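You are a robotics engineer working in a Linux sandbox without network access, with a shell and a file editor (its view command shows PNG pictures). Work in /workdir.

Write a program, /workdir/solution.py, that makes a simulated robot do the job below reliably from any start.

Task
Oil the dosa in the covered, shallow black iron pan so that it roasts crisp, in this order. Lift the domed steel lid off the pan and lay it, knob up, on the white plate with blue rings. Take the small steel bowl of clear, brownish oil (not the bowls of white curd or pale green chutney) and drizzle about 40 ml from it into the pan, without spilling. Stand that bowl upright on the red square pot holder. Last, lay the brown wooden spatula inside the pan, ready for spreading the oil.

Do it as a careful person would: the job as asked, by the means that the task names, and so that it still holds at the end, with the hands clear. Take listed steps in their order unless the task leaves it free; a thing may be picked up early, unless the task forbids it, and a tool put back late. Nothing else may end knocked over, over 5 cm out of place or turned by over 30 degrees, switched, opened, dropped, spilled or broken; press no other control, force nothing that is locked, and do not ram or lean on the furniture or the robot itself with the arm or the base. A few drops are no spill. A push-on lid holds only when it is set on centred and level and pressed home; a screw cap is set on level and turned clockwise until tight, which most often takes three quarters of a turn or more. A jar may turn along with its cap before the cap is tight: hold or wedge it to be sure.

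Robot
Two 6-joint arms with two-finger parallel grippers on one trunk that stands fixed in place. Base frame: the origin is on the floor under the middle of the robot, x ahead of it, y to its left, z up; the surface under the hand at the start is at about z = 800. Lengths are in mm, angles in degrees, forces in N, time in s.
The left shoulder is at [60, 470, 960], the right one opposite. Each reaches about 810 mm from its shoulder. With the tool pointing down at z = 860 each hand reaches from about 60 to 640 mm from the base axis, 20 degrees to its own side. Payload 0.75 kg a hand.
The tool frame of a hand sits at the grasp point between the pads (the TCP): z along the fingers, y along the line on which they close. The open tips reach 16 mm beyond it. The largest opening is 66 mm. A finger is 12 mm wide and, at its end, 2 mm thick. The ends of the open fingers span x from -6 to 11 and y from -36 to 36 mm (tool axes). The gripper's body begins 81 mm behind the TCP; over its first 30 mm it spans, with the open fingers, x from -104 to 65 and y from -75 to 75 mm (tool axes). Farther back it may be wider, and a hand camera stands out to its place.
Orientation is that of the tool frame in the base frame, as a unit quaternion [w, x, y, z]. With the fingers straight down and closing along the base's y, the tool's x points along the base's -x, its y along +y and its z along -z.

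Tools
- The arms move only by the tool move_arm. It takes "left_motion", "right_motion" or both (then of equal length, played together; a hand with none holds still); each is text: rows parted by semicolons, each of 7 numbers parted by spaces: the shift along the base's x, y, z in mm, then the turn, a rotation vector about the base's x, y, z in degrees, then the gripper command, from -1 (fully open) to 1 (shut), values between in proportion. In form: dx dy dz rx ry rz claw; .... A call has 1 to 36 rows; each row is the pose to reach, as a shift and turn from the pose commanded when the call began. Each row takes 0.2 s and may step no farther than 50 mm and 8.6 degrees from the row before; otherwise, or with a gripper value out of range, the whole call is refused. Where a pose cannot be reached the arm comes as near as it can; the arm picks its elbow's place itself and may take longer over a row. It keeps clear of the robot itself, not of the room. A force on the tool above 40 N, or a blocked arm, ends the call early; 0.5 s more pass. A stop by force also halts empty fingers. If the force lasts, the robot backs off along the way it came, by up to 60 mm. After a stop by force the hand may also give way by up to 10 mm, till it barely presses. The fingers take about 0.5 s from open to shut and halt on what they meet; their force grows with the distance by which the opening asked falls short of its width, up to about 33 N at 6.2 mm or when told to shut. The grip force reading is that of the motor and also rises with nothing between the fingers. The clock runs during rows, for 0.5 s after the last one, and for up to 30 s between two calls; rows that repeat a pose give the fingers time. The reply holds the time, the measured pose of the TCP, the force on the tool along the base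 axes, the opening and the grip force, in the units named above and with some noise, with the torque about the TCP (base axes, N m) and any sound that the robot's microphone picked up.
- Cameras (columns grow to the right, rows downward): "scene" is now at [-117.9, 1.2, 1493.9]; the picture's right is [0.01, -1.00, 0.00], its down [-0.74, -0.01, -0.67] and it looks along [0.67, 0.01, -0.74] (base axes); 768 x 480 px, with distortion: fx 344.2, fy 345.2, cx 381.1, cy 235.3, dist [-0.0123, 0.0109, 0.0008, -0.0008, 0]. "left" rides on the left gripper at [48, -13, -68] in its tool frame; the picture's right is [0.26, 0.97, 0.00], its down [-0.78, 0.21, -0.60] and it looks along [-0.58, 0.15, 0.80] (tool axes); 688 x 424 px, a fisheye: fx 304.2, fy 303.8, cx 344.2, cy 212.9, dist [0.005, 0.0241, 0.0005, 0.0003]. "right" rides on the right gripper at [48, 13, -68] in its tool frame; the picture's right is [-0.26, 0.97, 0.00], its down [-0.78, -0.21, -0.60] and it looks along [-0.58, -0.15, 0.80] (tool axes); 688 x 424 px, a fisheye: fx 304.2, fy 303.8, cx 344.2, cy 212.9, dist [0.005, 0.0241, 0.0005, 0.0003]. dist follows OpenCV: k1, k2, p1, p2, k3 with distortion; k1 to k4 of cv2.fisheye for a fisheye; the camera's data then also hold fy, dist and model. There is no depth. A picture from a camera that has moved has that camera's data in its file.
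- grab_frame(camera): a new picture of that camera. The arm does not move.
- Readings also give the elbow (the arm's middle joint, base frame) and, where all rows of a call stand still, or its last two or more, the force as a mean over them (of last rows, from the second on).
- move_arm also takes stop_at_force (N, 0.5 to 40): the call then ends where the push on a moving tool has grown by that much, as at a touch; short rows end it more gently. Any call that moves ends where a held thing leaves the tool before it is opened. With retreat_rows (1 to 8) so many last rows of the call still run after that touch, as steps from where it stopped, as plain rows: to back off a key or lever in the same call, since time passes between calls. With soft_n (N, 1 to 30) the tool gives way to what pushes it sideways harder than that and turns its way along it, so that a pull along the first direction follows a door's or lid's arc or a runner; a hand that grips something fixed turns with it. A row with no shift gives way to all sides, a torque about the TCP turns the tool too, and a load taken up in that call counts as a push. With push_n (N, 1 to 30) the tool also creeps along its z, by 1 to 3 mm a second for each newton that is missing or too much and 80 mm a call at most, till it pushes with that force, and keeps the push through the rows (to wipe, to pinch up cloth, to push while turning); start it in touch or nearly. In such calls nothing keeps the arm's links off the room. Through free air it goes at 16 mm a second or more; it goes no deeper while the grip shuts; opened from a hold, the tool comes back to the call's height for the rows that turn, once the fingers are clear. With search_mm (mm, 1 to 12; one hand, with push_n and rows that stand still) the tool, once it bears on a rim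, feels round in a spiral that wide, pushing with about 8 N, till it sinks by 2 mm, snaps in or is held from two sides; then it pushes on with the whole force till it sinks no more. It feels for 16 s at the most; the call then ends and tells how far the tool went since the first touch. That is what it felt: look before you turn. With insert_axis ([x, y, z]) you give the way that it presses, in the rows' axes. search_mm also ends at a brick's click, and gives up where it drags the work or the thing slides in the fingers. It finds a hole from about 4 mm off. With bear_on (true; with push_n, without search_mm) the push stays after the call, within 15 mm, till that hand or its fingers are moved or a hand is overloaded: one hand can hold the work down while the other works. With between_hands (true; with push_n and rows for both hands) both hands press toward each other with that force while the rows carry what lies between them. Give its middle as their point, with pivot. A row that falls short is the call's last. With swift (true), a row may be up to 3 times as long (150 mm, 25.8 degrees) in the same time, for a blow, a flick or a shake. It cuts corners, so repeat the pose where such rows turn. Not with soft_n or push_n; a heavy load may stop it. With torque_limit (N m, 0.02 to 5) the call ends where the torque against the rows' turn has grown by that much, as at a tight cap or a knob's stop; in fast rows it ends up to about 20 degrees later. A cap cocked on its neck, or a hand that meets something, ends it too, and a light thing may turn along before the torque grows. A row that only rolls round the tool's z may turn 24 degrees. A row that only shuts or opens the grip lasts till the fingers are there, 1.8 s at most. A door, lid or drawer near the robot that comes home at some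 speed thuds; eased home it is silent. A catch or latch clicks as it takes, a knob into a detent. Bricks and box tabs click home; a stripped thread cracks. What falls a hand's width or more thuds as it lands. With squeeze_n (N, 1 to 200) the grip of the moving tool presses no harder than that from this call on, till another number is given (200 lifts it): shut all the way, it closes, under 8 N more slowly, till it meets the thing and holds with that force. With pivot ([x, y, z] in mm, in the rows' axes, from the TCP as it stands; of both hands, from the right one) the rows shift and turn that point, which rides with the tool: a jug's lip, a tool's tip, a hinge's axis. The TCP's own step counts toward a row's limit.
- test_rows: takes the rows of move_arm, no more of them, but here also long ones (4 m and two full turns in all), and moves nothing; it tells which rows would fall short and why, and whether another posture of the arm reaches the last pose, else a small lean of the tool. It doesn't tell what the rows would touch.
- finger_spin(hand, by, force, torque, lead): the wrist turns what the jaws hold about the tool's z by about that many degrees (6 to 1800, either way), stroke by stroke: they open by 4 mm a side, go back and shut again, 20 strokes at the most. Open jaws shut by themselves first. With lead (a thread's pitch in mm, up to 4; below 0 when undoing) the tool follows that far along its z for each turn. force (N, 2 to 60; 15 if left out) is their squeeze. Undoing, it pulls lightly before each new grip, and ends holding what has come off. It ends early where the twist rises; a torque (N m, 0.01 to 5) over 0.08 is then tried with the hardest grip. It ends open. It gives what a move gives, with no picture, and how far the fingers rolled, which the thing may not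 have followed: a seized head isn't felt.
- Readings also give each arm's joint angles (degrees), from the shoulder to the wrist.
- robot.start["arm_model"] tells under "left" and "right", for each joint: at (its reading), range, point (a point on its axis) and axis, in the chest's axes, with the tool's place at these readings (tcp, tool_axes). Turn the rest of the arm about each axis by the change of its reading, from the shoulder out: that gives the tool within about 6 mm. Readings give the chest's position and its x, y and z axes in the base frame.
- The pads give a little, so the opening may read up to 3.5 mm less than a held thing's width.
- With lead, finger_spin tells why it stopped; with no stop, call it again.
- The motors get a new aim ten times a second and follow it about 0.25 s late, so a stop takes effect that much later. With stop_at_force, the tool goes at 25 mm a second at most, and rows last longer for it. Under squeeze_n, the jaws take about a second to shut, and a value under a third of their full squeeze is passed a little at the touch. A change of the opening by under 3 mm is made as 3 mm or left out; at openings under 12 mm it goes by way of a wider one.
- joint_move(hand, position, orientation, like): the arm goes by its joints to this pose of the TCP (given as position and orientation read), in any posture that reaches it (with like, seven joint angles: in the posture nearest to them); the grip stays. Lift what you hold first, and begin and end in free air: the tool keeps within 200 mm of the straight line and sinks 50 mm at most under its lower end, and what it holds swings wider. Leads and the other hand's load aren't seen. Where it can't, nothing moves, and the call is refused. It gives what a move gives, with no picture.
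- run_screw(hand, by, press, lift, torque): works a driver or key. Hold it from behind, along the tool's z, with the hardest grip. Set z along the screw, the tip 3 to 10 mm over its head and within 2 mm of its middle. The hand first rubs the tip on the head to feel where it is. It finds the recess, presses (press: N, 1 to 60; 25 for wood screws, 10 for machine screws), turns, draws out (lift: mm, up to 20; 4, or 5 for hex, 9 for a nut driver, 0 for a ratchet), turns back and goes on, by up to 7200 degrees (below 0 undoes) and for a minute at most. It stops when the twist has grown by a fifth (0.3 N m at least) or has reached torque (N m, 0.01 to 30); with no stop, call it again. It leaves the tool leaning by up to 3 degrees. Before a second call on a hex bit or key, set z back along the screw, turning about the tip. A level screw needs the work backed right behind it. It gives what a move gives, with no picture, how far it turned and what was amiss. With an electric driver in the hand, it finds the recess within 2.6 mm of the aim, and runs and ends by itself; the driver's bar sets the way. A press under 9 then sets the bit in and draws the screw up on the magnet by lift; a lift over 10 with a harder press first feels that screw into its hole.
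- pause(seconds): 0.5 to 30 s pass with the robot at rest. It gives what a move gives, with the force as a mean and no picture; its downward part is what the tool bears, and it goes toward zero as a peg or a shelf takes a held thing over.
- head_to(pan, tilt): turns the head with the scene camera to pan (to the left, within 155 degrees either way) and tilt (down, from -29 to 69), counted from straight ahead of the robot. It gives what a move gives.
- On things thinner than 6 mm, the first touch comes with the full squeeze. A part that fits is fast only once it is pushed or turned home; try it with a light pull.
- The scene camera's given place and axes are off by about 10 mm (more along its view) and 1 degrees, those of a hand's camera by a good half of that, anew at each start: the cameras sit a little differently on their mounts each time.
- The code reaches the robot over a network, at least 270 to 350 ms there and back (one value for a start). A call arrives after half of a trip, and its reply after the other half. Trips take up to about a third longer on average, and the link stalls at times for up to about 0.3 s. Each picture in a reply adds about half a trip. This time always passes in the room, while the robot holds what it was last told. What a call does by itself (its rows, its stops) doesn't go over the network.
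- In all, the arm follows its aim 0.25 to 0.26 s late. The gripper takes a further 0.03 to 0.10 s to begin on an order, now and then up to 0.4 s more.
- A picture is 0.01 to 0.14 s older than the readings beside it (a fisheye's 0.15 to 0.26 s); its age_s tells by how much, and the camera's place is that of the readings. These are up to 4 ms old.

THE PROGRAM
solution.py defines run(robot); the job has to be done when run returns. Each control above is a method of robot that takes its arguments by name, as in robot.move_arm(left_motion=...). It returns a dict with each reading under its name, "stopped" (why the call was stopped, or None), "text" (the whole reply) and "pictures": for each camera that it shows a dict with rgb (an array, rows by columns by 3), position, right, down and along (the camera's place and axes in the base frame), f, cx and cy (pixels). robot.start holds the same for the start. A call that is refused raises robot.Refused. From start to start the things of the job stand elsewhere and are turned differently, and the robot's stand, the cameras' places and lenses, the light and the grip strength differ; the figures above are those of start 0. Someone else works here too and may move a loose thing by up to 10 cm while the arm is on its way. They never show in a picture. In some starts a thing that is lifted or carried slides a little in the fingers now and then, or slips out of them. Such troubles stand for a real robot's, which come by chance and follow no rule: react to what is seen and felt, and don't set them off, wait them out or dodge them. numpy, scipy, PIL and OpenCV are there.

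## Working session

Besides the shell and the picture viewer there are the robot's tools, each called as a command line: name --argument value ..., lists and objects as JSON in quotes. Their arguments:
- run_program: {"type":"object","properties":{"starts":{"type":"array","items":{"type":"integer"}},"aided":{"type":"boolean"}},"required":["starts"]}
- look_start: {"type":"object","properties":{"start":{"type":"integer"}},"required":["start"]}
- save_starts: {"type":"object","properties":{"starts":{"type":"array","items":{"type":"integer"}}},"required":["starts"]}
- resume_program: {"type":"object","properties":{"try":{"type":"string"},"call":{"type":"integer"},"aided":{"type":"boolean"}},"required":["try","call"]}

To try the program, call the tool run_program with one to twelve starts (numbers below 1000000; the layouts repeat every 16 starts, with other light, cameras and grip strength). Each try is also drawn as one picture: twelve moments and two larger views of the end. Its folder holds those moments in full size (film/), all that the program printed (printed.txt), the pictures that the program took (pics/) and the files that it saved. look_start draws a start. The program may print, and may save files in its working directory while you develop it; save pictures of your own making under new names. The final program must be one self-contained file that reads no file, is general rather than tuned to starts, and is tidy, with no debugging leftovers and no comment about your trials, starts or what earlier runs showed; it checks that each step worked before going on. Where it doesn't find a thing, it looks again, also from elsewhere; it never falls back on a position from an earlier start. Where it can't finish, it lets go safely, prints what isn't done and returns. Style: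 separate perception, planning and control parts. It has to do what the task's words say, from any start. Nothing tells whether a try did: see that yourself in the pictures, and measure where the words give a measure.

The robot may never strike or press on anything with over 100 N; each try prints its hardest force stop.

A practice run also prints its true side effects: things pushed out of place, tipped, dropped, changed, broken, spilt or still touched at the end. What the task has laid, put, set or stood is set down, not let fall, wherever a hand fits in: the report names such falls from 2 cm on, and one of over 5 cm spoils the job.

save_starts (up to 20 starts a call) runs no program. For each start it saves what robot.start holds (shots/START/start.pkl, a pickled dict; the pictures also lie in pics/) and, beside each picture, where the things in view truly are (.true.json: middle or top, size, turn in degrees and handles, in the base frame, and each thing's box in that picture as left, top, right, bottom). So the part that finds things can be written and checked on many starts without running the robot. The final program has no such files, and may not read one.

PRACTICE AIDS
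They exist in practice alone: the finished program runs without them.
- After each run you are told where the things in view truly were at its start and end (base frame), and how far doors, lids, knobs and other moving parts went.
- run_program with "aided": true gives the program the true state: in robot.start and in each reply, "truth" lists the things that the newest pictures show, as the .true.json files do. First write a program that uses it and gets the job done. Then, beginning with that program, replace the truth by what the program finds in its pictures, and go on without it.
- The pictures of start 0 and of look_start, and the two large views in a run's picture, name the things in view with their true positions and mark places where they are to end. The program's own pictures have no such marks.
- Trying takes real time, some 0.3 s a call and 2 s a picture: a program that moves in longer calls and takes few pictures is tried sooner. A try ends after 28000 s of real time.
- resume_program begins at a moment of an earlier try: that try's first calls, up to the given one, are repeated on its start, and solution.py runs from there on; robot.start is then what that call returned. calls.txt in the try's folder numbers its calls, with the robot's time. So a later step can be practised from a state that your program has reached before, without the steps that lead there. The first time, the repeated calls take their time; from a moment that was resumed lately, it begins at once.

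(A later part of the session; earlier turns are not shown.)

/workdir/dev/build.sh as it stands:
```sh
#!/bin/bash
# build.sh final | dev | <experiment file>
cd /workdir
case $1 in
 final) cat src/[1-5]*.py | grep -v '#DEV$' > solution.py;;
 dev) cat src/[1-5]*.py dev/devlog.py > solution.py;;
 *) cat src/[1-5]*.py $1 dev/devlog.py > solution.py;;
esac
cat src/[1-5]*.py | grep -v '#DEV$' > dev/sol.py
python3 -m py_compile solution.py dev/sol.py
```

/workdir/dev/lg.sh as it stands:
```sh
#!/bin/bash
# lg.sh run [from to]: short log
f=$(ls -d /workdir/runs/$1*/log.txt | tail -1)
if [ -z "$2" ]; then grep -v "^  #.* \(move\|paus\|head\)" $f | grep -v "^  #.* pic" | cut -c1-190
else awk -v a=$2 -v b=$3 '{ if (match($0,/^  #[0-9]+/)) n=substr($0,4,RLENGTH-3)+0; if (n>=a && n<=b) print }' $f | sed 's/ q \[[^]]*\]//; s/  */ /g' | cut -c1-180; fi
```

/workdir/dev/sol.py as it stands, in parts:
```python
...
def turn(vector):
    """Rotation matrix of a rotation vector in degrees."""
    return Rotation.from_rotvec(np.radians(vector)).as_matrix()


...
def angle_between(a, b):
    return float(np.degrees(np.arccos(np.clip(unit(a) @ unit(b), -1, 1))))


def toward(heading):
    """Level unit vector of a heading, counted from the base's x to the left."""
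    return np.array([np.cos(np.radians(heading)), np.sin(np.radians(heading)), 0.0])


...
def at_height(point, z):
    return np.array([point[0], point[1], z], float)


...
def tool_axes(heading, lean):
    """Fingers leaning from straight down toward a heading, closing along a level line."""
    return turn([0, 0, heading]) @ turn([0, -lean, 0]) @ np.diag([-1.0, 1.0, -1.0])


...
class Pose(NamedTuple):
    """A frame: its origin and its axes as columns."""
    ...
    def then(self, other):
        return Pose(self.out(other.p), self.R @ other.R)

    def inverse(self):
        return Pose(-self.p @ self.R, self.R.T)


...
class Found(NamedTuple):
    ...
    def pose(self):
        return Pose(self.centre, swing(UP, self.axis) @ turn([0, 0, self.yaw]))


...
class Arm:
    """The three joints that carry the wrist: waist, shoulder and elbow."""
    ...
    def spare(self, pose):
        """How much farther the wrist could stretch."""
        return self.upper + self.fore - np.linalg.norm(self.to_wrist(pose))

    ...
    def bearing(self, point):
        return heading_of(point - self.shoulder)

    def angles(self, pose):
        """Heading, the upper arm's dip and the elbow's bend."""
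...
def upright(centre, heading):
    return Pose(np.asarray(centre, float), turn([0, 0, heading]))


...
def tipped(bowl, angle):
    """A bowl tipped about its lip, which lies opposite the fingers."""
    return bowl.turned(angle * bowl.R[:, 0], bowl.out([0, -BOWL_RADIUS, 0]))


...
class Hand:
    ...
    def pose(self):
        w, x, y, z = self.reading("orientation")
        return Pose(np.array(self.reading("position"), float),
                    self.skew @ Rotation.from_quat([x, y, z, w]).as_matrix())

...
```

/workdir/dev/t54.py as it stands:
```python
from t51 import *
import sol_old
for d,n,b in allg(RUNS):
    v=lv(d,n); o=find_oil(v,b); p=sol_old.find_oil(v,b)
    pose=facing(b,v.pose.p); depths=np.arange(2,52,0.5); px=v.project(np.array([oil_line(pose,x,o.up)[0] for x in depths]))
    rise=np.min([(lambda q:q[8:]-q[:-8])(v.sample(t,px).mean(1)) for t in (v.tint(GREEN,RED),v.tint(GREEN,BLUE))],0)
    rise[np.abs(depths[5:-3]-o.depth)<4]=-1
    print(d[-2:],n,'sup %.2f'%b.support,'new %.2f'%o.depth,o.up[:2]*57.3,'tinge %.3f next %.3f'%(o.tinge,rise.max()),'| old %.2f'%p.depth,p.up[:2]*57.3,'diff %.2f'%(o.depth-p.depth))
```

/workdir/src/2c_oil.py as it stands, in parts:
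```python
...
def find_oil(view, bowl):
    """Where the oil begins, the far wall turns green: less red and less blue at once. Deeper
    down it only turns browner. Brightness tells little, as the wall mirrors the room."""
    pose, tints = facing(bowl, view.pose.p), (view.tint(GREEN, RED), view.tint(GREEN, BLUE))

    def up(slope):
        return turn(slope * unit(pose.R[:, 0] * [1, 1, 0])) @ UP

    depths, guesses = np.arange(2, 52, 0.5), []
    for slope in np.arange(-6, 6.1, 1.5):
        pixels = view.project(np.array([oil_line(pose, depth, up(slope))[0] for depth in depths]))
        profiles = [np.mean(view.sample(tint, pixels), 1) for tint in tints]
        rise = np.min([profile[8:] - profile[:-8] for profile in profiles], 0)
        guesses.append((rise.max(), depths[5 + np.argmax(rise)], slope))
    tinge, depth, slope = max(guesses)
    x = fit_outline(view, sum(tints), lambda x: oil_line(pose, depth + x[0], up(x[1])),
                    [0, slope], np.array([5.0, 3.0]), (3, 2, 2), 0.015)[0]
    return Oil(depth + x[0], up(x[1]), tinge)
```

```bash
cd /workdir && sed -i 's/x = fit_outline(view, sum(tints), lambda/x = fit_outline(view, -sum(tints), lambda/' src/2c_oil.py && dev/build.sh dev && time python3 -c "import sys; sys.path.insert(0,'dev'); exec(open('dev/t54.py').read())"; dev/lg.sh 017_start16
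```

```text
18 v089 sup 0.82 new 22.78 [-0.7 -0.1] tinge 0.026 next 0.014 | old 21.63 [-0.4 -0. ] diff 1.15
18 v092 sup 0.78 new 21.22 [0.6 0. ] tinge 0.054 next -0.004 | old 20.89 [0.6 0. ] diff 0.33
18 v101 sup 0.74 new 22.80 [0.7 0. ] tinge 0.050 next -0.001 | old 22.51 [0.6 0. ] diff 0.29
18 v110 sup 0.74 new 26.44 [0.9 0.1] tinge 0.047 next 0.009 | old 26.19 [0.8 0.1] diff 0.26
18 v119 sup 0.75 new 28.11 [0.9 0.1] tinge 0.049 next 0.002 | old 27.93 [0.6 0. ] diff 0.18
24 v090 sup 0.83 new 18.58 [-0.8 -0.1] tinge 0.047 next -0.006 | old 18.31 [-0.9 -0.1] diff 0.27
24 v099 sup 0.86 new 19.67 [-0.5 -0.1] tinge 0.045 next -0.002 | old 19.38 [-0.7 -0.1] diff 0.29
24 v108 sup 0.84 new 23.75 [-0.6 -0.1] tinge 0.042 next 0.002 | old 23.41 [-1.  -0.1] diff 0.34
24 v117 sup 0.83 new 25.99 [-0.6 -0.1] tinge 0.039 next 0.002 | old 25.69 [-0.9 -0.1] diff 0.30
23 v077 sup 0.80 new 19.93 [1.  0.2] tinge 0.052 next -0.006 | old 19.70 [0.8 0.2] diff 0.23
23 v086 sup 0.83 new 22.70 [1.  0.2] tinge 0.049 next -0.004 | old 22.38 [0.7 0.2] diff 0.32
23 v095 sup 0.79 new 27.70 [0.4 0.1] tinge 0.045 next 0.007 | old 27.38 [0.5 0.1] diff 0.32
16 v140 sup 0.86 new 22.50 [0.9 0.2] tinge 0.048 next -0.002 | old 36.01 [1.  0.2] diff -13.51
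16 v143 sup 0.88 new 22.35 [0.7 0.2] tinge 0.039 next 0.002 | old 22.00 [0.8 0.2] diff 0.35
16 v153 sup 0.87 new 23.68 [0.6 0.1] tinge 0.039 next -0.002 | old 23.30 [0.9 0.2] diff 0.37
16 v170 sup 0.82 new 27.66 [0.9 0.2] tinge 0.036 next 0.004 | old 27.18 [0.7 0.2] diff 0.48
16 v181 sup 0.85 new 27.89 [0.6 0.1] tinge 0.034 next 0.008 | old 27.28 [0.9 0.2] diff 0.60
16 v190 sup 0.88 new 27.72 [0.7 0.2] tinge 0.034 next 0.004 | old 27.33 [0.6 0.1] diff 0.39
19 v099 sup 0.78 new 20.62 [-0.1 -0. ] tinge 0.046 next -0.003 | old 34.23 [-1.3 -0.4] diff -13.61
19 v100 sup 0.77 new 20.23 [-0.4 -0.1] tinge 0.047 next 0.001 | old 32.80 [2.1 0.6] diff -12.57
19 v109 sup 0.75 new 34.18 [0.7 0.2] tinge 0.036 next 0.004 | old 33.77 [0.5 0.1] diff 0.42
19 v112 sup 0.85 new 34.07 [1.  0.2] tinge 0.025 next 0.007 | old 33.82 [0.1 0. ] diff 0.25
19 v124 sup 0.84 new 34.32 [-0.9 -0.2] tinge 0.036 next 0.005 | old 33.62 [-0. -0.] diff 0.70
19 v133 sup 0.78 new 33.61 [0.5 0.1] tinge 0.034 next 0.002 | old 33.68 [-0.3 -0.1] diff -0.07
19 v142 sup 0.78 new 35.31 [-0.9 -0.2] tinge 0.031 next 0.007 | old 34.22 [-0.3 -0.1] diff 1.09
19 v154 sup 0.79 new 34.58 [-0.2 -0.1] tinge 0.035 next 0.003 | old 34.33 [-0.8 -0.2] diff 0.24
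26 v079 sup 0.83 new 21.53 [1.1 0.2] tinge 0.057 next -0.001 | old 37.40 [-0.4 -0.1] diff -15.87
26 v088 sup 0.79 new 37.87 [0.1 0. ] tinge 0.044 next 0.003 | old 37.77 [0.5 0.1] diff 0.10
26 v097 sup 0.77 new 40.51 [0.7 0.1] tinge 0.041 next 0.007 | old 40.46 [0.5 0.1] diff 0.05
26 v106 sup 0.81 new 42.41 [1.  0.2] tinge 0.036 next 0.004 | old 42.52 [0.9 0.2] diff -0.11
26 v115 sup 0.77 new 42.97 [2.4 0.4] tinge 0.041 next 0.001 | old 42.53 [-0. -0.] diff 0.44
26 v124 sup 0.76 new 47.45 [0.3 0. ] tinge 0.034 next 0.015 | old 44.95 [-4.7 -0.8] diff 2.50
26 v127 sup 0.85 new 47.46 [-2.2 -0.2] tinge 0.048 next 0.004 | old 44.82 [-4.7 -0.5] diff 2.64
mount left [-11.1   7.2  15.2] 0.97
mount right [-7.9 -5.3 12.8] 1.0
located plate <[418.4 352.  823. ] tilt [0.1 0.2] sup 1.00 yaw 0>
located lid <[432.6  37.5 824. ] tilt [0.1 0.2] sup 0.99 yaw 0>
sighted lid <[451.   56.4 820.9] tilt [ 0.  -0.9] sup 0.87 yaw 0>
homing lid's knob <[451.8  50.2 876.3] tilt [ 0.7 -0.5] sup 0.88 yaw 0>
followed lid <[433.4  37.6 824. ] tilt [0.  0.1] sup 0.97 yaw 0>
in hand None [436.2 364.9 907.3] [19.2 12.7  0. ]
followed plate <[419.  352.9 823. ] tilt [-0. -0.] sup 1.00 yaw 0>
followed plate <[418.4 352.  823. ] tilt [0.1 0.2] sup 1.00 yaw 0>
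lies lid's knob <[418.6 345.2 880.5] tilt [-0.  0.] sup 0.85 yaw 0> 6.81
located pot holder <[ 473.  -296.9  807. ] tilt [0.2 0.1] sup 1.00 yaw -2>
located pan with the dosa <[435.5  37.5 806. ] tilt [-0.  -0.1] sup 0.94 yaw 0>
located oil bowl <[ 714.3 -130.4  861. ] tilt [-0.2  0.1] sup 0.80 yaw 0>
sighted oil bowl <[ 736.9 -129.5  861.3] tilt [-1.6  2.2] sup 0.98 yaw 0>
homing oil bowl <[ 726.1 -103.3  854.6] tilt [ 1.9 -1.1] sup 0.99 yaw 0>
homing oil bowl <[ 726.2 -101.7  854.3] tilt [ 1.8 -1.4] sup 0.99 yaw 0>
homing oil bowl <[ 728.9 -102.6  856.2] tilt [0.3 0. ] sup 0.89 yaw 0>
MOVED 58 steel oil bowl [738.0, -116.0, 831.0] [734.0, -121.0, 833.0] -90.0 -100.0
TROUBLE the oil bowl slipped out of the fingers
followed pan with the dosa <[435.7  37.9 806. ] tilt [-0.  -0.1] sup 0.93 yaw 0>
sighted oil bowl <[ 709.7 -122.8  863.7] tilt [-1.9  1.6] sup 1.00 yaw 0>
homing oil bowl <[ 700.7 -104.8  855.7] tilt [ 1.6 -0.9] sup 0.97 yaw 0>
homing oil bowl <[ 700.7 -103.7  855.8] tilt [ 1.5 -1.1] sup 0.99 yaw 0>
homing oil bowl <[ 702.7 -104.3  856.7] tilt [0.2 0. ] sup 0.88 yaw 0>
MOVED 87 steel oil bowl [710.0, -114.0, 831.0] [703.0, -116.0, 831.0] -84.0 -96.0
TROUBLE the oil bowl slipped out of the fingers
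followed pan with the dosa <[435.7  37.9 806. ] tilt [-0.  -0.1] sup 0.93 yaw 0>
sighted oil bowl <[ 667.  -111.8  865.2] tilt [0.4 0.9] sup 0.99 yaw 0>
homing oil bowl <[661.1 -96.4 859.4] tilt [ 1.6 -0.7] sup 0.96 yaw 0>
homing oil bowl <[660.9 -95.9 859.3] tilt [ 1.6 -0.8] sup 1.00 yaw 0>
homing oil bowl <[661.7 -96.  860. ] tilt [ 0.1 -0. ] sup 0.82 yaw 0>
MOVED 117 oil spoon [619.0, -150.0, 814.0] [599.0, -154.0, 807.0] 86.0 93.0
in hand None [435.5  90.5 897.5] [14.1 26.9 -0. ]
followed pan with the dosa <[435.4  38.1 806. ] tilt [-0. -0.] sup 0.98 yaw 0>
gauge <[441.4  87.2 901.9] tilt [ 1.8 -4.6] sup 0.86 yaw 0> off [ 6.6 -3.3  3.1] read [0.1 0.1] depth 36.53 [-1.2 -0.3] 0.62
gauge <[441.4  86.1 898.3] tilt [-1.  -0.1] sup 0.88 yaw 0> off [ 5.3 -3.2  1.5] read [-0.2  0. ] depth 21.37 [1.2 0.3] 1.0
followed pan with the dosa <[435.5  38.2 806. ] tilt [-0. -0.] sup 1.00 yaw 0>
gauge <[441.   85.9 899.4] tilt [-0.8 -0.2] sup 0.87 yaw 0> off [ 5.  -3.3  1.6] read [-0.1 -0. ] depth 22.68 [1.2 0.3] 1.0
POUR asked 30.3 reached 30.08 poured 7.11 bias -1.49
followed pan with the dosa <[435.6  38.3 806. ] tilt [-0. -0.] sup 1.00 yaw 0>
TROUBLE the right arm was stopped on its way
in hand None [435.6  89.  902.5] [14.1 26.9 -0. ]
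followed pan with the dosa <[436.   36.5 806. ] tilt [-0.  -0.1] sup 0.89 yaw 0>
gauge <[441.1  87.3 904.1] tilt [-1.1 -1.3] sup 0.82 yaw 0> off [ 5.7 -2.9  2.1] read [-0.2 -0.3] depth 26.56 [1.1 0.2] 1.0
followed pan with the dosa <[436.7  35.9 806. ] tilt [ 0.  -0.1] sup 0.95 yaw 0>
gauge <[440.7  86.7 900.2] tilt [-0.8 -0.6] sup 0.85 yaw 0> off [ 5.3 -3.2  1.9] read [-0.   0.1] depth 26.68 [1.3 0.3] 1.0
POUR asked 33.39 reached 33.24 poured 28.92 bias -1.57
followed pan with the dosa <[428.7  45.3 806. ] tilt [-0.  -0.1] sup 0.93 yaw 0>
TROUBLE the pan has been moved
in hand None [429.7  96.6 898.7] [14.1 26.9 -0. ]
followed pan with the dosa <[427.2  43.9 806. ] tilt [-0.  -0.1] sup 0.88 yaw 0>
gauge <[434.4  95.4 900.8] tilt [-0.6 -1.1] sup 0.90 yaw 0> off [ 4.9 -2.3  2.6] read [-0.2  0.2] depth 26.68 [0.9 0.2] 1.0
followed pan with the dosa <[427.4  43.6 806. ] tilt [-0.  -0.1] sup 0.86 yaw 0>
TROUBLE the right arm was stopped on its way
real	0m5.887s
user	0m5.888s
sys	0m0.153s
```

```bash
cd /workdir && sed -i 's/x = fit_outline(view, -sum(tints), lambda x: oil_line(pose, depth + x\[0\], up(x\[1\])),/x = fit_outline(view, view.shade() - sum(tints), lambda x: oil_line(pose, depth + x[0], up(x[1])),/; s/\[0, slope\], np.array(\[5.0, 3.0\]), (3, 2, 2), 0.015)\[0\]/[0, slope], np.array([5.0, 3.0]), (2.5, 2, 2), 0.03)[0]/' src/2c_oil.py && dev/build.sh dev && python3 -c "import sys; sys.path.insert(0,'dev'); exec(open('dev/t54.py').read())" | awk '{print $1,$2,$6,$NF}' | paste - - - -; dev/lg.sh 017_start16 52 125 | grep -v "pic\|homing\|sighted\|followed"
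```

```text
18 v089 22.20 0.57	18 v092 20.98 0.09	18 v101 22.57 0.06	18 v110 26.23 0.05
18 v119 27.96 0.03	24 v090 18.39 0.08	24 v099 19.46 0.08	24 v108 23.53 0.12
24 v117 25.78 0.09	23 v077 19.75 0.05	23 v086 22.46 0.08	23 v095 27.44 0.06
16 v140 21.89 -14.12	16 v143 22.11 0.11	16 v153 23.39 0.09	16 v170 27.27 0.09
16 v181 27.42 0.14	16 v190 27.42 0.09	19 v099 20.01 -14.22	19 v100 19.98 -12.82
19 v109 33.98 0.21	19 v112 33.88 0.06	19 v124 33.76 0.14	19 v133 33.69 0.01
19 v142 34.49 0.28	19 v154 34.44 0.11	26 v079 21.44 -15.96	26 v088 37.81 0.03
26 v097 40.46 -0.00	26 v106 42.50 -0.02	26 v115 42.58 0.06	26 v124 45.84 0.89
26 v127 45.33 0.51			
 #53 move r 5 t 108.5 [688.3, -82.9, 892.9] hd 44.6 lean 59.7 yz -0.8 F [-22.7, -10.2, 5.6] w 40.0 0.0 
 #55 move r 5 t 111.2 [695.3, -72.0, 878.7] hd 44.8 lean 59.1 yz -0.1 F [-27.1, -12.0, 4.4] w 40.0 0.0 
 #56 move r 5 t 113.0 [693.7, -70.6, 859.3] hd 45.4 lean 59.1 yz -0.1 F [3.7, 1.5, 5.2] w 40.0 0.2 
 #57 move r 2 t 114.2 [695.5, -72.7, 856.8] hd 44.9 lean 59.3 yz -0.7 F [2.9, 0.1, 4.9] w 39.9 0.1 
MOVED 58 steel oil bowl [738.0, -116.0, 831.0] [734.0, -121.0, 833.0] -90.0 -100.0
 #58 move r 3 t 115.9 [697.6, -75.6, 856.9] hd 44.5 lean 59.1 yz -0.7 F [-2.2, -0.9, 7.3] w 8.4 25.9 
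 #59 move r 6 t 117.9 [696.6, -76.1, 861.3] hd 45.1 lean 59.0 yz -7.7 F [21.4, 6.8, -9.1] w 6.2 26.0 
 #60 move r 3 t 119.3 [696.4, -76.3, 862.8] hd 44.4 lean 59.3 yz -7.7 F [2.5, 1.1, -9.1] w 5.9 25.9 
 #61 move r 5 t 121.1 [696.7, -74.7, 872.0] hd 44.4 lean 58.3 yz -6.9 F [7.4, 4.8, -11.9] w 4.8 26.3 
 #62 move r 3 t 122.4 [694.3, -74.6, 871.3] hd 44.6 lean 58.5 yz -6.8 F [-26.7, -11.4, 2.0] w 4.8 25.8 stopped in row 3 (right hand): the force on the tool passed its limit stops s
 #63 move r 3 t 123.8 [691.2, -74.6, 864.2] hd 44.6 lean 59.7 yz -8.3 F [27.4, 10.8, -9.8] w 4.8 26.1 stops so far: 1, the hardest at 40 N
 #64 move r 5 t 125.6 [692.5, -76.1, 869.7] hd 44.1 lean 58.3 yz -6.9 F [5.4, 4.6, -10.0] w 4.6 26.4 stops so far: 1, the hardest at 40 N
 #65 move r 3 t 127.0 [685.5, -77.7, 865.3] hd 44.8 lean 59.0 yz -7.6 F [27.4, 10.1, -12.9] w 4.6 25.6 stops so far: 1, the hardest at 40 N
 #66 move r 4 t 128.7 [685.5, -77.6, 868.9] hd 44.5 lean 58.6 yz -7.4 F [14.0, 5.1, -15.4] w 4.6 26.5 stops so far: 1, the hardest at 40 N
 #67 move r 3 t 129.9 [681.5, -77.0, 867.3] hd 44.6 lean 58.5 yz -7.1 F [-24.0, -7.5, 3.7] w 4.6 25.2 stopped in row 3 (right hand): the force on the tool passed its limit stops so
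 #68 move r 3 t 131.3 [680.5, -76.4, 864.5] hd 44.4 lean 59.4 yz -8.1 F [23.0, 9.0, -9.7] w 4.6 26.3 stops so far: 2, the hardest at 40 N
 #69 move r 5 t 133.1 [680.1, -76.7, 866.9] hd 44.2 lean 58.2 yz -6.9 F [-1.8, 1.5, -12.4] w 4.6 25.8 stops so far: 2, the hardest at 40 N
 #70 move r 3 t 134.6 [672.3, -77.0, 865.8] hd 44.7 lean 59.4 yz -7.6 F [24.3, 6.7, -14.5] w 4.6 26.0 stops so far: 2, the hardest at 40 N
 #71 move r 4 t 136.6 [659.1, -74.8, 881.2] hd 44.9 lean 60.4 yz -8.5 F [-3.1, -1.4, 0.7] w 0.0 20.7 stopped in row 4 (right hand): the held thing left the tool; the comma stops so
TROUBLE the oil bowl slipped out of the fingers
 #72 move r 10 t 139.4 [659.6, -75.0, 908.0] hd 44.8 lean 58.8 yz -8.2 F [0.0, -0.9, -9.0] w 0.0 20.5 stops so far: 2, the hardest at 40 N
 #73 move r 5 t 141.3 [659.5, -74.1, 931.7] hd 44.9 lean 60.2 yz -8.4 F [11.1, 6.8, -7.2] w 0.0 20.7 stops so far: 2, the hardest at 40 N
 #74 move r 22 t 146.5 [308.2, -459.7, 1152.1] hd -0.0 lean 21.4 yz -2.0 F [2.2, 2.3, -9.6] w 65.7 0.1 stops so far: 2, the hardest at 40 N
 #76 move r 16 t 151.6 [557.1, -162.2, 1015.6] hd 34.9 lean 24.0 yz -0.5 F [-21.4, -14.5, -7.6] w 65.7 0.1 stops so far: 2, the hardest at 40 N
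 #78 move r 3 t 154.3 [557.1, -161.3, 1015.4] hd 35.1 lean 23.7 yz -0.6 F [-20.9, -13.3, -8.5] w 39.6 0.2 stops so far: 2, the hardest at 40 N
 #79 move r 11 t 157.3 [637.0, -122.7, 924.2] hd 45.3 lean 45.4 yz -2.3 F [-20.4, -9.6, 1.1] w 39.6 0.0 stops so far: 2, the hardest at 40 N
 #81 move r 3 t 159.9 [635.1, -106.4, 923.1] hd 44.8 lean 46.6 yz -3.0 F [-20.1, -11.6, 0.8] w 39.6 0.0 stops so far: 2, the hardest at 40 N
 #83 move r 5 t 162.9 [661.9, -83.1, 887.4] hd 45.1 lean 47.6 yz -1.5 F [-27.4, -15.1, 1.1] w 39.6 0.1 stops so far: 2, the hardest at 40 N
 #85 move r 5 t 165.6 [668.7, -74.2, 872.3] hd 45.0 lean 48.2 yz -0.9 F [-29.4, -16.3, 1.8] w 39.6 0.0 stops so far: 2, the hardest at 40 N
 #86 move r 5 t 167.4 [668.5, -73.7, 852.2] hd 45.0 lean 48.1 yz -0.7 F [6.1, 3.4, 5.8] w 39.6 0.1 stops so far: 2, the hardest at 40 N
MOVED 87 steel oil bowl [710.0, -114.0, 831.0] [703.0, -116.0, 831.0] -84.0 -96.0
 #87 move r 3 t 169.1 [668.8, -74.0, 852.2] hd 45.2 lean 48.1 yz -0.9 F [-6.3, -4.6, 6.1] w 7.7 25.9 stops so far: 2, the hardest at 40 N
 #88 move r 6 t 171.1 [667.7, -74.6, 854.3] hd 45.5 lean 47.8 yz -8.0 F [32.1, 18.2, -6.6] w 5.7 26.3 stops so far: 2, the hardest at 40 N
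 #89 move r 3 t 172.5 [667.4, -74.4, 855.8] hd 45.3 lean 48.1 yz -7.6 F [14.1, 7.7, -9.1] w 5.5 26.0 stops so far: 2, the hardest at 40 N
 #90 move r 5 t 174.3 [669.7, -72.2, 873.6] hd 45.4 lean 47.8 yz -7.4 F [9.3, 7.5, -11.4] w 4.8 25.7 stops so far: 2, the hardest at 40 N
 #91 move r 5 t 175.6 [667.9, -73.3, 874.2] hd 45.3 lean 47.8 yz -7.2 F [-27.1, -16.3, -1.5] w 4.8 25.9 stopped in row 3 (right hand): the force on the tool passed its limit stops 
 #92 move r 5 t 177.4 [664.5, -74.2, 858.7] hd 45.1 lean 48.0 yz -7.3 F [20.9, 11.6, -3.0] w 4.8 25.7 stops so far: 3, the hardest at 40 N
 #93 move r 4 t 179.1 [665.0, -72.7, 865.1] hd 45.7 lean 47.8 yz -7.4 F [-4.4, -0.7, -10.8] w 4.8 26.0 stops so far: 3, the hardest at 40 N
 #94 move r 3 t 180.5 [659.2, -76.1, 857.3] hd 45.1 lean 47.9 yz -7.8 F [31.5, 19.1, -7.5] w 4.8 25.9 stops so far: 3, the hardest at 40 N
 #95 move r 5 t 182.3 [660.9, -75.0, 869.6] hd 45.1 lean 47.7 yz -7.4 F [8.3, 6.1, -10.1] w 4.1 26.1 stops so far: 3, the hardest at 40 N
 #96 move r 4 t 183.9 [652.9, -75.8, 859.1] hd 45.4 lean 48.3 yz -7.9 F [30.9, 17.6, -9.2] w 4.1 25.3 stops so far: 3, the hardest at 40 N
 #97 move r 4 t 185.5 [654.6, -74.5, 873.8] hd 45.4 lean 48.1 yz -7.6 F [-1.4, 0.0, -12.0] w 4.1 26.2 stops so far: 3, the hardest at 40 N
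 #98 move r 5 t 187.3 [646.6, -75.9, 859.3] hd 45.0 lean 48.3 yz -7.6 F [27.6, 16.4, -8.3] w 4.1 26.3 stops so far: 3, the hardest at 40 N
 #99 move r 4 t 188.9 [647.5, -74.2, 872.8] hd 45.4 lean 48.0 yz -7.6 F [-2.4, 0.4, -11.9] w 4.1 26.0 stops so far: 3, the hardest at 40 N
 #100 move r 5 t 190.8 [638.8, -76.5, 859.0] hd 45.3 lean 47.9 yz -7.9 F [28.6, 17.5, -7.9] w 4.1 25.9 stops so far: 3, the hardest at 40 N
 #101 move r 7 t 193.4 [618.1, -74.7, 893.6] hd 45.3 lean 49.8 yz -8.1 F [-1.5, -2.7, 0.3] w 0.0 20.1 stopped in row 7 (right hand): the held thing left the tool; the comma stops s
TROUBLE the oil bowl slipped out of the fingers
 #102 move r 10 t 196.2 [619.0, -73.7, 923.3] hd 45.6 lean 48.3 yz -7.8 F [-0.6, -0.1, -9.6] w 0.0 20.2 stops so far: 3, the hardest at 40 N
 #103 move r 5 t 198.0 [619.5, -74.5, 943.3] hd 45.0 lean 49.5 yz -8.1 F [13.9, 10.0, -5.0] w 0.0 20.8 stops so far: 3, the hardest at 40 N
 #104 move r 20 t 202.8 [306.9, -460.0, 1149.0] hd -0.1 lean 21.8 yz -2.4 F [2.2, 2.5, -8.2] w 65.9 0.1 stops so far: 3, the hardest at 40 N
 #106 move r 15 t 207.7 [516.0, -167.0, 1015.8] hd 34.8 lean 23.8 yz -0.9 F [-16.9, -11.9, -6.4] w 65.9 0.0 stops so far: 3, the hardest at 40 N
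 #108 move r 3 t 210.4 [516.7, -165.9, 1016.0] hd 35.1 lean 24.1 yz -1.0 F [-16.9, -12.0, -5.4] w 39.9 0.1 stops so far: 3, the hardest at 40 N
 #109 move r 11 t 213.4 [601.8, -111.2, 933.5] hd 45.2 lean 43.0 yz -0.9 F [-12.1, -6.5, 2.5] w 39.9 0.0 stops so far: 3, the hardest at 40 N
 #111 move r 3 t 215.9 [595.4, -98.6, 927.0] hd 45.1 lean 43.7 yz -1.1 F [3.1, 0.3, 6.2] w 39.9 0.0 stops so far: 3, the hardest at 40 N
 #113 move r 5 t 218.9 [622.1, -75.3, 886.2] hd 44.9 lean 42.8 yz -0.2 F [-23.1, -15.0, -0.3] w 39.9 0.1 stops so far: 3, the hardest at 40 N
 #115 move r 4 t 221.4 [627.9, -66.0, 873.4] hd 44.7 lean 42.5 yz 0.3 F [-20.3, -13.7, 1.0] w 39.9 0.2 stops so far: 3, the hardest at 40 N
 #116 move r 5 t 223.2 [626.7, -65.0, 853.5] hd 45.1 lean 42.5 yz 0.5 F [6.1, 3.8, 5.8] w 39.9 0.1 stops so far: 3, the hardest at 40 N
MOVED 117 oil spoon [619.0, -150.0, 814.0] [599.0, -154.0, 807.0] 86.0 93.0
 #117 move r 3 t 225.0 [627.9, -65.8, 852.5] hd 45.6 lean 43.0 yz -0.1 F [11.0, 7.2, 7.0] w 6.2 26.2 stops so far: 3, the hardest at 40 N
 #118 move r 6 t 227.1 [626.4, -66.1, 854.2] hd 45.4 lean 42.4 yz -6.4 F [24.5, 16.1, -6.7] w 4.8 26.0 stops so far: 3, the hardest at 40 N
 #119 move r 3 t 228.5 [625.9, -65.8, 857.6] hd 45.8 lean 42.4 yz -6.8 F [28.6, 20.2, -8.7] w 4.8 25.4 stops so far: 3, the hardest at 40 N
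 #120 move r 5 t 230.3 [628.8, -64.8, 875.5] hd 45.9 lean 42.6 yz -7.1 F [-0.6, -0.7, -12.2] w 4.8 26.0 stops so far: 3, the hardest at 40 N
 #121 move r 5 t 232.1 [621.0, -67.9, 860.5] hd 45.8 lean 42.4 yz -6.8 F [28.3, 19.2, -7.7] w 4.8 26.0 stops so far: 3, the hardest at 40 N
 #122 move r 7 t 234.4 [598.4, -67.7, 886.4] hd 46.9 lean 43.4 yz -6.9 F [25.5, 17.7, -7.4] w 4.8 25.9 stops so far: 3, the hardest at 40 N
 #123 move r 5 t 236.2 [572.0, -70.8, 890.2] hd 51.9 lean 43.7 yz -6.8 F [22.3, 14.9, -6.5] w 4.8 26.3 stops so far: 3, the hardest at 40 N
 #124 move r 5 t 238.1 [547.3, -74.4, 892.8] hd 56.3 lean 43.4 yz -6.4 F [19.5, 12.4, -7.9] w 4.8 25.6 stops so far: 3, the hardest at 40 N
 #125 move r 5 t 239.9 [521.8, -76.2, 892.6] hd 61.6 lean 43.9 yz -6.2 F [18.5, 13.3, -8.6] w 4.8 26.0 stops so far: 3, the hardest at 40 N
```

```bash
cd /workdir && dev/lg.sh 017_start16 126 200 | grep -v "pic\|homing\|sighted\|followed" | sed 's/stops so far.*//; s/the force on the tool passed.*//' | cut -c1-150; grep "#160 \|#145 " runs/017_start16/log.txt | cut -c1-250
```

```text
 #126 move r 5 t 241.7 [500.2, -84.1, 892.5] hd 67.0 lean 44.1 yz -6.5 F [15.1, 12.8, -9.4] w 4.8 25.9 
 #127 move r 6 t 243.7 [482.6, -67.4, 894.2] hd 71.7 lean 44.1 yz -6.5 F [-13.8, -10.7, -1.3] w 4.8 26.2 
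 #128 move r 6 t 245.8 [473.3, -47.5, 892.8] hd 76.2 lean 43.8 yz -6.0 F [-14.7, -11.7, -0.7] w 4.8 25.2 
 #129 move r 6 t 247.8 [459.0, -28.3, 890.2] hd 78.1 lean 43.6 yz -6.1 F [-14.0, -13.2, 0.6] w 4.8 26.1 
 #130 move r 5 t 249.6 [450.8, -8.8, 890.0] hd 80.0 lean 43.8 yz -5.9 F [-14.7, -13.1, -0.8] w 4.8 26.4 
 #131 move r 6 t 251.6 [436.7, 10.2, 891.2] hd 82.5 lean 43.8 yz -5.9 F [-13.9, -14.3, -1.7] w 4.8 26.1 
 #132 move r 5 t 253.4 [425.9, 28.7, 888.8] hd 84.0 lean 43.9 yz -6.0 F [-15.3, -16.5, -1.1] w 4.8 25.7 
 #133 move r 6 t 255.5 [414.7, 48.7, 890.5] hd 86.1 lean 43.9 yz -6.0 F [-14.0, -16.7, -0.6] w 4.8 25.6 
 #134 move r 6 t 257.5 [401.8, 67.8, 889.9] hd 88.0 lean 44.3 yz -5.8 F [-13.6, -17.7, -0.5] w 4.8 26.5 
 #135 move r 5 t 259.3 [391.3, 87.2, 890.3] hd -270.0 lean 43.7 yz -5.6 F [-15.6, -19.9, -1.6] w 4.8 25.3 
 #136 move r 2 t 260.6 [390.2, 88.5, 890.0] hd 89.9 lean 43.9 yz -5.6 F [14.2, 17.2, -5.1] w 4.8 26.1 
in hand None [435.5 90.5 897.5] [14.1 26.9 -0. ]
 #138 move l 28 t 268.1 [415.2, 191.5, 999.0] hd -80.3 lean 25.3 yz -1.5 F [-13.5, 6.7, -5.3] w 63.8 0.1 
 #139 move l 2 t 269.3 [417.4, 190.8, 1008.8] hd -80.4 lean 25.9 yz -0.1 F [1.8, -0.3, -6.2] w 63.8 0.0 
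gauge <[441.4 87.2 901.9] tilt [ 1.8 -4.6] sup 0.86 yaw 0> off [ 6.6 -3.3 3.1] read [0.1 0.1] depth 36.53 [-1.2 -0.3] 0.62
 #141 move r 5 t 274.1 [390.2, 86.0, 886.6] hd 88.7 lean 40.1 yz -8.3 F [-10.7, -15.3, 0.9] w 4.8 26.6 
 #142 move r 2 t 275.3 [391.2, 88.4, 887.0] hd 88.5 lean 40.1 yz -8.9 F [-13.5, -20.0, -1.1] w 4.8 25.5 
gauge <[441.4 86.1 898.3] tilt [-1. -0.1] sup 0.88 yaw 0> off [ 5.3 -3.2 1.5] read [-0.2 0. ] depth 21.37 [1.2 0.3] 1.0
 #145 move r 13 t 282.7 [397.5, 89.5, 924.1] hd 87.3 lean 41.3 yz 13.7 F [-22.0, -24.4, -4.2] w 4.8 25.8 
 #146 move r 12 t 286.0 [397.8, 89.4, 933.5] hd 87.3 lean 44.1 yz 20.4 F [-23.7, -24.2, -5.8] w 4.8 25.6 
 #147 move r 4 t 287.6 [399.3, 86.8, 934.9] hd 87.4 lean 44.1 yz 21.4 F [-25.1, -25.1, -5.0] w 4.8 25.7 
 #148 paus r 1 t 292.4 [399.8, 86.9, 935.1] hd 87.4 lean 44.3 yz 21.4 F [-17.3, -17.0, -3.1] w 4.8 26.1 
 #149 move r 12 t 293.9 [395.2, 86.6, 925.4] hd 87.6 lean 42.9 yz 19.7 F [-23.4, -24.4, -4.3] w 4.8 26.4 stopped in row 4 (right hand): 
 #150 move r 11 t 296.9 [391.3, 86.7, 882.3] hd 89.2 lean 39.0 yz -7.5 F [18.1, 22.8, -6.7] w 4.8 26.0 
 #151 move r 2 t 298.1 [391.1, 88.2, 887.4] hd 88.6 lean 40.0 yz -8.6 F [17.2, 22.5, -6.9] w 4.8 25.8 
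 #152 paus r 1 t 301.0 [391.1, 88.4, 888.0] hd 88.4 lean 40.1 yz -8.7 F [15.4, 19.3, -6.4] w 4.8 26.0 
gauge <[441. 85.9 899.4] tilt [-0.8 -0.2] sup 0.87 yaw 0> off [ 5. -3.3 1.6] read [-0.1 -0. ] depth 22.68 [1.2 0.3] 1.0
POUR asked 30.3 reached 30.08 poured 7.11 bias -1.49
 #155 move r 15 t 308.9 [399.1, 88.6, 937.5] hd 86.3 lean 43.4 yz 17.6 F [-23.1, -24.2, -4.8] w 4.8 25.9 
 #156 move r 13 t 312.4 [401.6, 88.7, 938.3] hd 86.9 lean 45.3 yz 24.3 F [-18.1, -16.6, -3.4] w 4.8 26.0 
 #157 move r 4 t 314.2 [401.7, 87.9, 941.8] hd 87.8 lean 46.4 yz 25.8 F [-25.2, -24.3, -5.1] w 4.8 25.8 
 #158 paus r 1 t 319.0 [402.3, 87.9, 941.8] hd 87.8 lean 46.5 yz 25.8 F [-17.5, -17.6, -3.6] w 4.8 26.3 
 #159 move r 13 t 320.4 [398.6, 87.4, 933.6] hd 87.9 lean 45.1 yz 24.1 F [-23.4, -24.9, -4.7] w 4.8 25.5 stopped in row 4 (right hand): 
 #160 move r 12 t 321.8 [397.6, 85.5, 923.7] hd 87.6 lean 43.7 yz 22.8 F [-25.0, -24.7, -3.7] w 4.8 26.2 stopped in row 3 (right hand): 
 #161 move r 12 t 323.3 [396.4, 83.4, 912.9] hd 87.2 lean 42.3 yz 21.4 F [-23.2, -24.3, -3.9] w 4.8 26.1 stopped in row 4 (right hand): 
TROUBLE the right arm was stopped on its way
 #162 move r 12 t 326.5 [393.5, 81.9, 877.6] hd 89.5 lean 39.1 yz -7.3 F [17.6, 23.2, -7.2] w 4.8 26.0 
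 #163 move r 3 t 328.0 [396.2, 82.9, 888.6] hd 88.8 lean 40.1 yz -9.1 F [18.4, 23.3, -5.8] w 4.8 25.7 
 #164 move l 18 t 332.4 [302.6, 459.6, 1117.9] hd -0.0 lean 18.7 yz 2.0 F [1.8, -1.3, -8.0] w 63.8 0.0 
 #165 move r 3 t 333.8 [391.3, 85.5, 891.7] hd -269.8 lean 40.4 yz -8.9 F [-12.8, -17.6, -2.5] w 4.8 26.1 
 #166 move r 2 t 335.1 [390.8, 86.5, 892.6] hd -269.4 lean 40.5 yz -8.9 F [-11.1, -15.4, 0.3] w 4.8 26.3 
in hand None [435.6 89. 902.5] [14.1 26.9 -0. ]
 #168 move l 28 t 342.5 [414.9, 192.9, 1002.7] hd -79.7 lean 26.0 yz -1.4 F [-13.1, 7.8, -4.6] w 63.8 0.1 
 #169 move l 2 t 343.7 [418.1, 189.3, 1012.3] hd -80.7 lean 26.1 yz 0.2 F [-2.3, 1.9, -9.2] w 63.8 0.1 
gauge <[441.1 87.3 904.1] tilt [-1.1 -1.3] sup 0.82 yaw 0> off [ 5.7 -2.9 2.1] read [-0.2 -0.3] depth 26.56 [1.1 0.2] 1.0
 #172 move r 15 t 351.9 [399.0, 88.2, 929.2] hd 87.3 lean 42.4 yz 17.2 F [-23.8, -25.2, -4.3] w 4.8 26.1 
 #173 move r 12 t 355.1 [400.2, 88.8, 937.5] hd 87.5 lean 45.1 yz 23.4 F [-24.9, -26.1, -5.7] w 4.6 26.3 
 #174 move r 4 t 356.7 [401.8, 87.9, 939.1] hd 87.6 lean 46.1 yz 24.5 F [-14.3, -15.1, -3.2] w 4.6 26.1 
 #175 paus r 1 t 361.5 [402.2, 87.7, 938.7] hd 87.6 lean 46.1 yz 24.5 F [-12.2, -10.7, -1.8] w 4.6 26.4 
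 #176 move r 13 t 362.9 [398.2, 87.1, 930.9] hd 87.5 lean 44.7 yz 23.2 F [-23.2, -25.5, -5.5] w 4.6 26.1 stopped in row 3 (right hand): 
 #177 move r 12 t 364.4 [397.1, 85.2, 920.3] hd 87.2 lean 43.2 yz 21.4 F [-24.0, -24.1, -4.0] w 4.6 26.6 stopped in row 4 (right hand): 
 #178 move r 12 t 367.6 [391.0, 86.5, 881.1] hd 89.2 lean 39.2 yz -7.6 F [15.1, 15.8, -7.1] w 4.6 25.8 
 #179 move r 2 t 368.9 [390.9, 88.7, 887.8] hd 88.5 lean 39.9 yz -8.7 F [18.5, 22.9, -6.1] w 4.6 26.5 
 #180 paus r 1 t 371.7 [390.5, 88.9, 888.6] hd 88.5 lean 39.9 yz -8.7 F [11.1, 14.5, -7.5] w 4.6 25.9 
gauge <[440.7 86.7 900.2] tilt [-0.8 -0.6] sup 0.85 yaw 0> off [ 5.3 -3.2 1.9] read [-0. 0.1] depth 26.68 [1.3 0.3] 1.0
POUR asked 33.39 reached 33.24 poured 28.92 bias -1.57
TROUBLE the pan has been moved
 #183 move r 2 t 377.0 [390.3, 89.1, 890.2] hd 88.4 lean 40.1 yz -8.9 F [8.5, 11.4, -5.8] w 4.6 26.1 
 #184 move l 18 t 381.4 [302.6, 460.0, 1116.7] hd -0.2 lean 18.7 yz 1.7 F [2.4, -0.7, -7.8] w 63.8 0.1 
 #185 move r 4 t 383.1 [383.8, 92.5, 892.1] hd -269.0 lean 40.8 yz -8.8 F [-14.0, -19.1, -1.1] w 4.6 26.4 
 #186 move r 2 t 384.3 [384.9, 93.5, 888.9] hd -268.6 lean 40.0 yz -8.7 F [-13.7, -20.6, -2.3] w 4.6 25.9 
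in hand None [429.7 96.6 898.7] [14.1 26.9 -0. ]
 #188 move l 28 t 391.8 [406.7, 199.9, 1004.0] hd -78.7 lean 26.2 yz -1.5 F [-12.4, 7.4, -3.6] w 63.8 0.0 
 #189 move l 2 t 393.1 [408.6, 197.0, 1010.4] hd -79.7 lean 26.0 yz -0.1 F [-0.5, 0.1, -8.1] w 63.8 0.1 
gauge <[434.4 95.4 900.8] tilt [-0.6 -1.1] sup 0.90 yaw 0> off [ 4.9 -2.3 2.6] read [-0.2 0.2] depth 26.68 [0.9 0.2] 1.0
 #192 move r 15 t 400.7 [391.2, 94.9, 928.5] hd 88.2 lean 42.5 yz 17.3 F [-24.5, -26.2, -4.2] w 4.6 25.8 
 #193 move r 11 t 403.8 [393.5, 95.2, 937.0] hd 88.4 lean 45.2 yz 23.3 F [-19.1, -19.7, -4.1] w 4.6 25.9 
 #194 move r 4 t 405.4 [393.7, 94.6, 939.9] hd 88.4 lean 45.9 yz 24.8 F [-24.5, -25.8, -5.4] w 4.6 26.2 
 #195 paus r 1 t 410.2 [394.2, 94.6, 940.1] hd 88.4 lean 45.9 yz 24.7 F [-17.4, -17.5, -3.5] w 4.6 25.6 
 #196 move r 13 t 411.6 [390.8, 94.9, 932.9] hd 88.5 lean 44.9 yz 23.5 F [-25.5, -25.3, -5.2] w 4.6 25.6 stopped in row 4 (right hand): 
 #197 move r 12 t 413.0 [389.9, 93.8, 922.8] hd 88.2 lean 43.5 yz 21.9 F [-24.1, -25.3, -4.1] w 4.6 26.2 stopped in row 4 (right hand): 
 #198 move r 12 t 414.5 [388.4, 92.1, 913.6] hd 88.1 lean 42.1 yz 19.9 F [-23.1, -24.3, -4.0] w 4.6 25.9 stopped in row 4 (right hand): 
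TROUBLE the right arm was stopped on its way
 #199 move r 11 t 417.5 [387.2, 91.2, 879.2] hd -269.9 lean 38.8 yz -7.4 F [18.6, 23.8, -6.4] w 4.6 25.3 
 #200 move r 3 t 419.0 [387.8, 91.9, 891.8] hd 89.7 lean 40.2 yz -8.6 F [17.4, 22.2, -6.1] w 4.6 26.0 
  #145 move r 13 t 282.7 [397.5, 89.5, 924.1] hd 87.3 lean 41.3 yz 13.7 F [-22.0, -24.4, -4.2] w 4.8 25.8 q [50, 50, 46, 37, 62, -44]  stops so far: 3, the hardest at 40 N
  #160 move r 12 t 321.8 [397.6, 85.5, 923.7] hd 87.6 lean 43.7 yz 22.8 F [-25.0, -24.7, -3.7] w 4.8 26.2 q [48, 56, 36, 42, 72, -40] stopped in row 3 (right hand): the force on the tool passed its limit  stops so far: 6, the hardest at 40 N
```

```bash
cd /workdir && cat > dev/t55.py <<'E'
from io_ import *
from sol import *
st=pickle.load(open('shots/0/start.pkl','rb')); A=Arm(st,'right'); print(A.upper,A.fore,A.hand,A.shoulder)
def bend(pose):
    h,d,b=A.angles(pose); f=turn(toward(h+90)*(d+b))@toward(h); return angle_between(f,pose.R[:,2])
for pan in ((400,-50),(400,0),(400,50),(450,-50),(450,0),(450,50)):
  pan=np.array([*pan,806.]); row=[]
  for off in (33,25,18,10,0):
    h=A.bearing(pan)+off
    c=pan+15*toward(h+90)+24*toward(h); place=upright(at_height(c,897),h)
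    out=[]
    for lean in (38,48):
      tcp=Pose(c*[1,1,0]+45*toward(h+90)+[0,0,888],turn(-8*toward(h))@tool_axes(h,lean)); held=tcp.inverse().then(place)
      P=[tipped(place,a).then(held.inverse()) for a in (0,10,20,36)]
      out.append('%3.0f/%2.0f'%(min(A.spare(p) for p in P),min(bend(p) for p in P)))
    row.append(f'{off}: '+' '.join(out))
  print(pan[:2],' | '.join(row))
E
python3 -c "import sys; sys.path.insert(0,'dev'); exec(open('dev/t55.py').read())"
```

```text
305.8526769541179 300.03436469844587 199.81213676851567 [  59.9 -470.1  960.1]
[400. -50.] 33: 112/22 143/20 | 25: 123/18 155/11 | 18: 132/17 164/ 4 | 10: 140/20 172/ 4 | 0: 147/23 177/ 8
[400.   0.] 33:  74/26 105/21 | 25:  85/23 117/13 | 18:  94/22 125/ 8 | 10: 101/24 133/ 8 | 0: 109/28 139/12
[400.  50.] 33:  35/31  65/23 | 25:  45/28  77/16 | 18:  54/28  85/12 | 10:  62/30  93/13 | 0:  69/35  98/17
[450. -50.] 33:  81/25 111/21 | 25:  92/22 123/13 | 18: 100/21 132/ 7 | 10: 108/23 140/ 7 | 0: 115/27 145/11
[450.   0.] 33:  45/30  75/23 | 25:  56/27  87/15 | 18:  64/26  96/11 | 10:  72/28 103/11 | 0:  79/33 109/16
[450.  50.] 33:   7/35  37/26 | 25:  18/33  49/20 | 18:  26/33  57/17 | 10:  34/35  65/17 | 0:  41/41  70/22
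```

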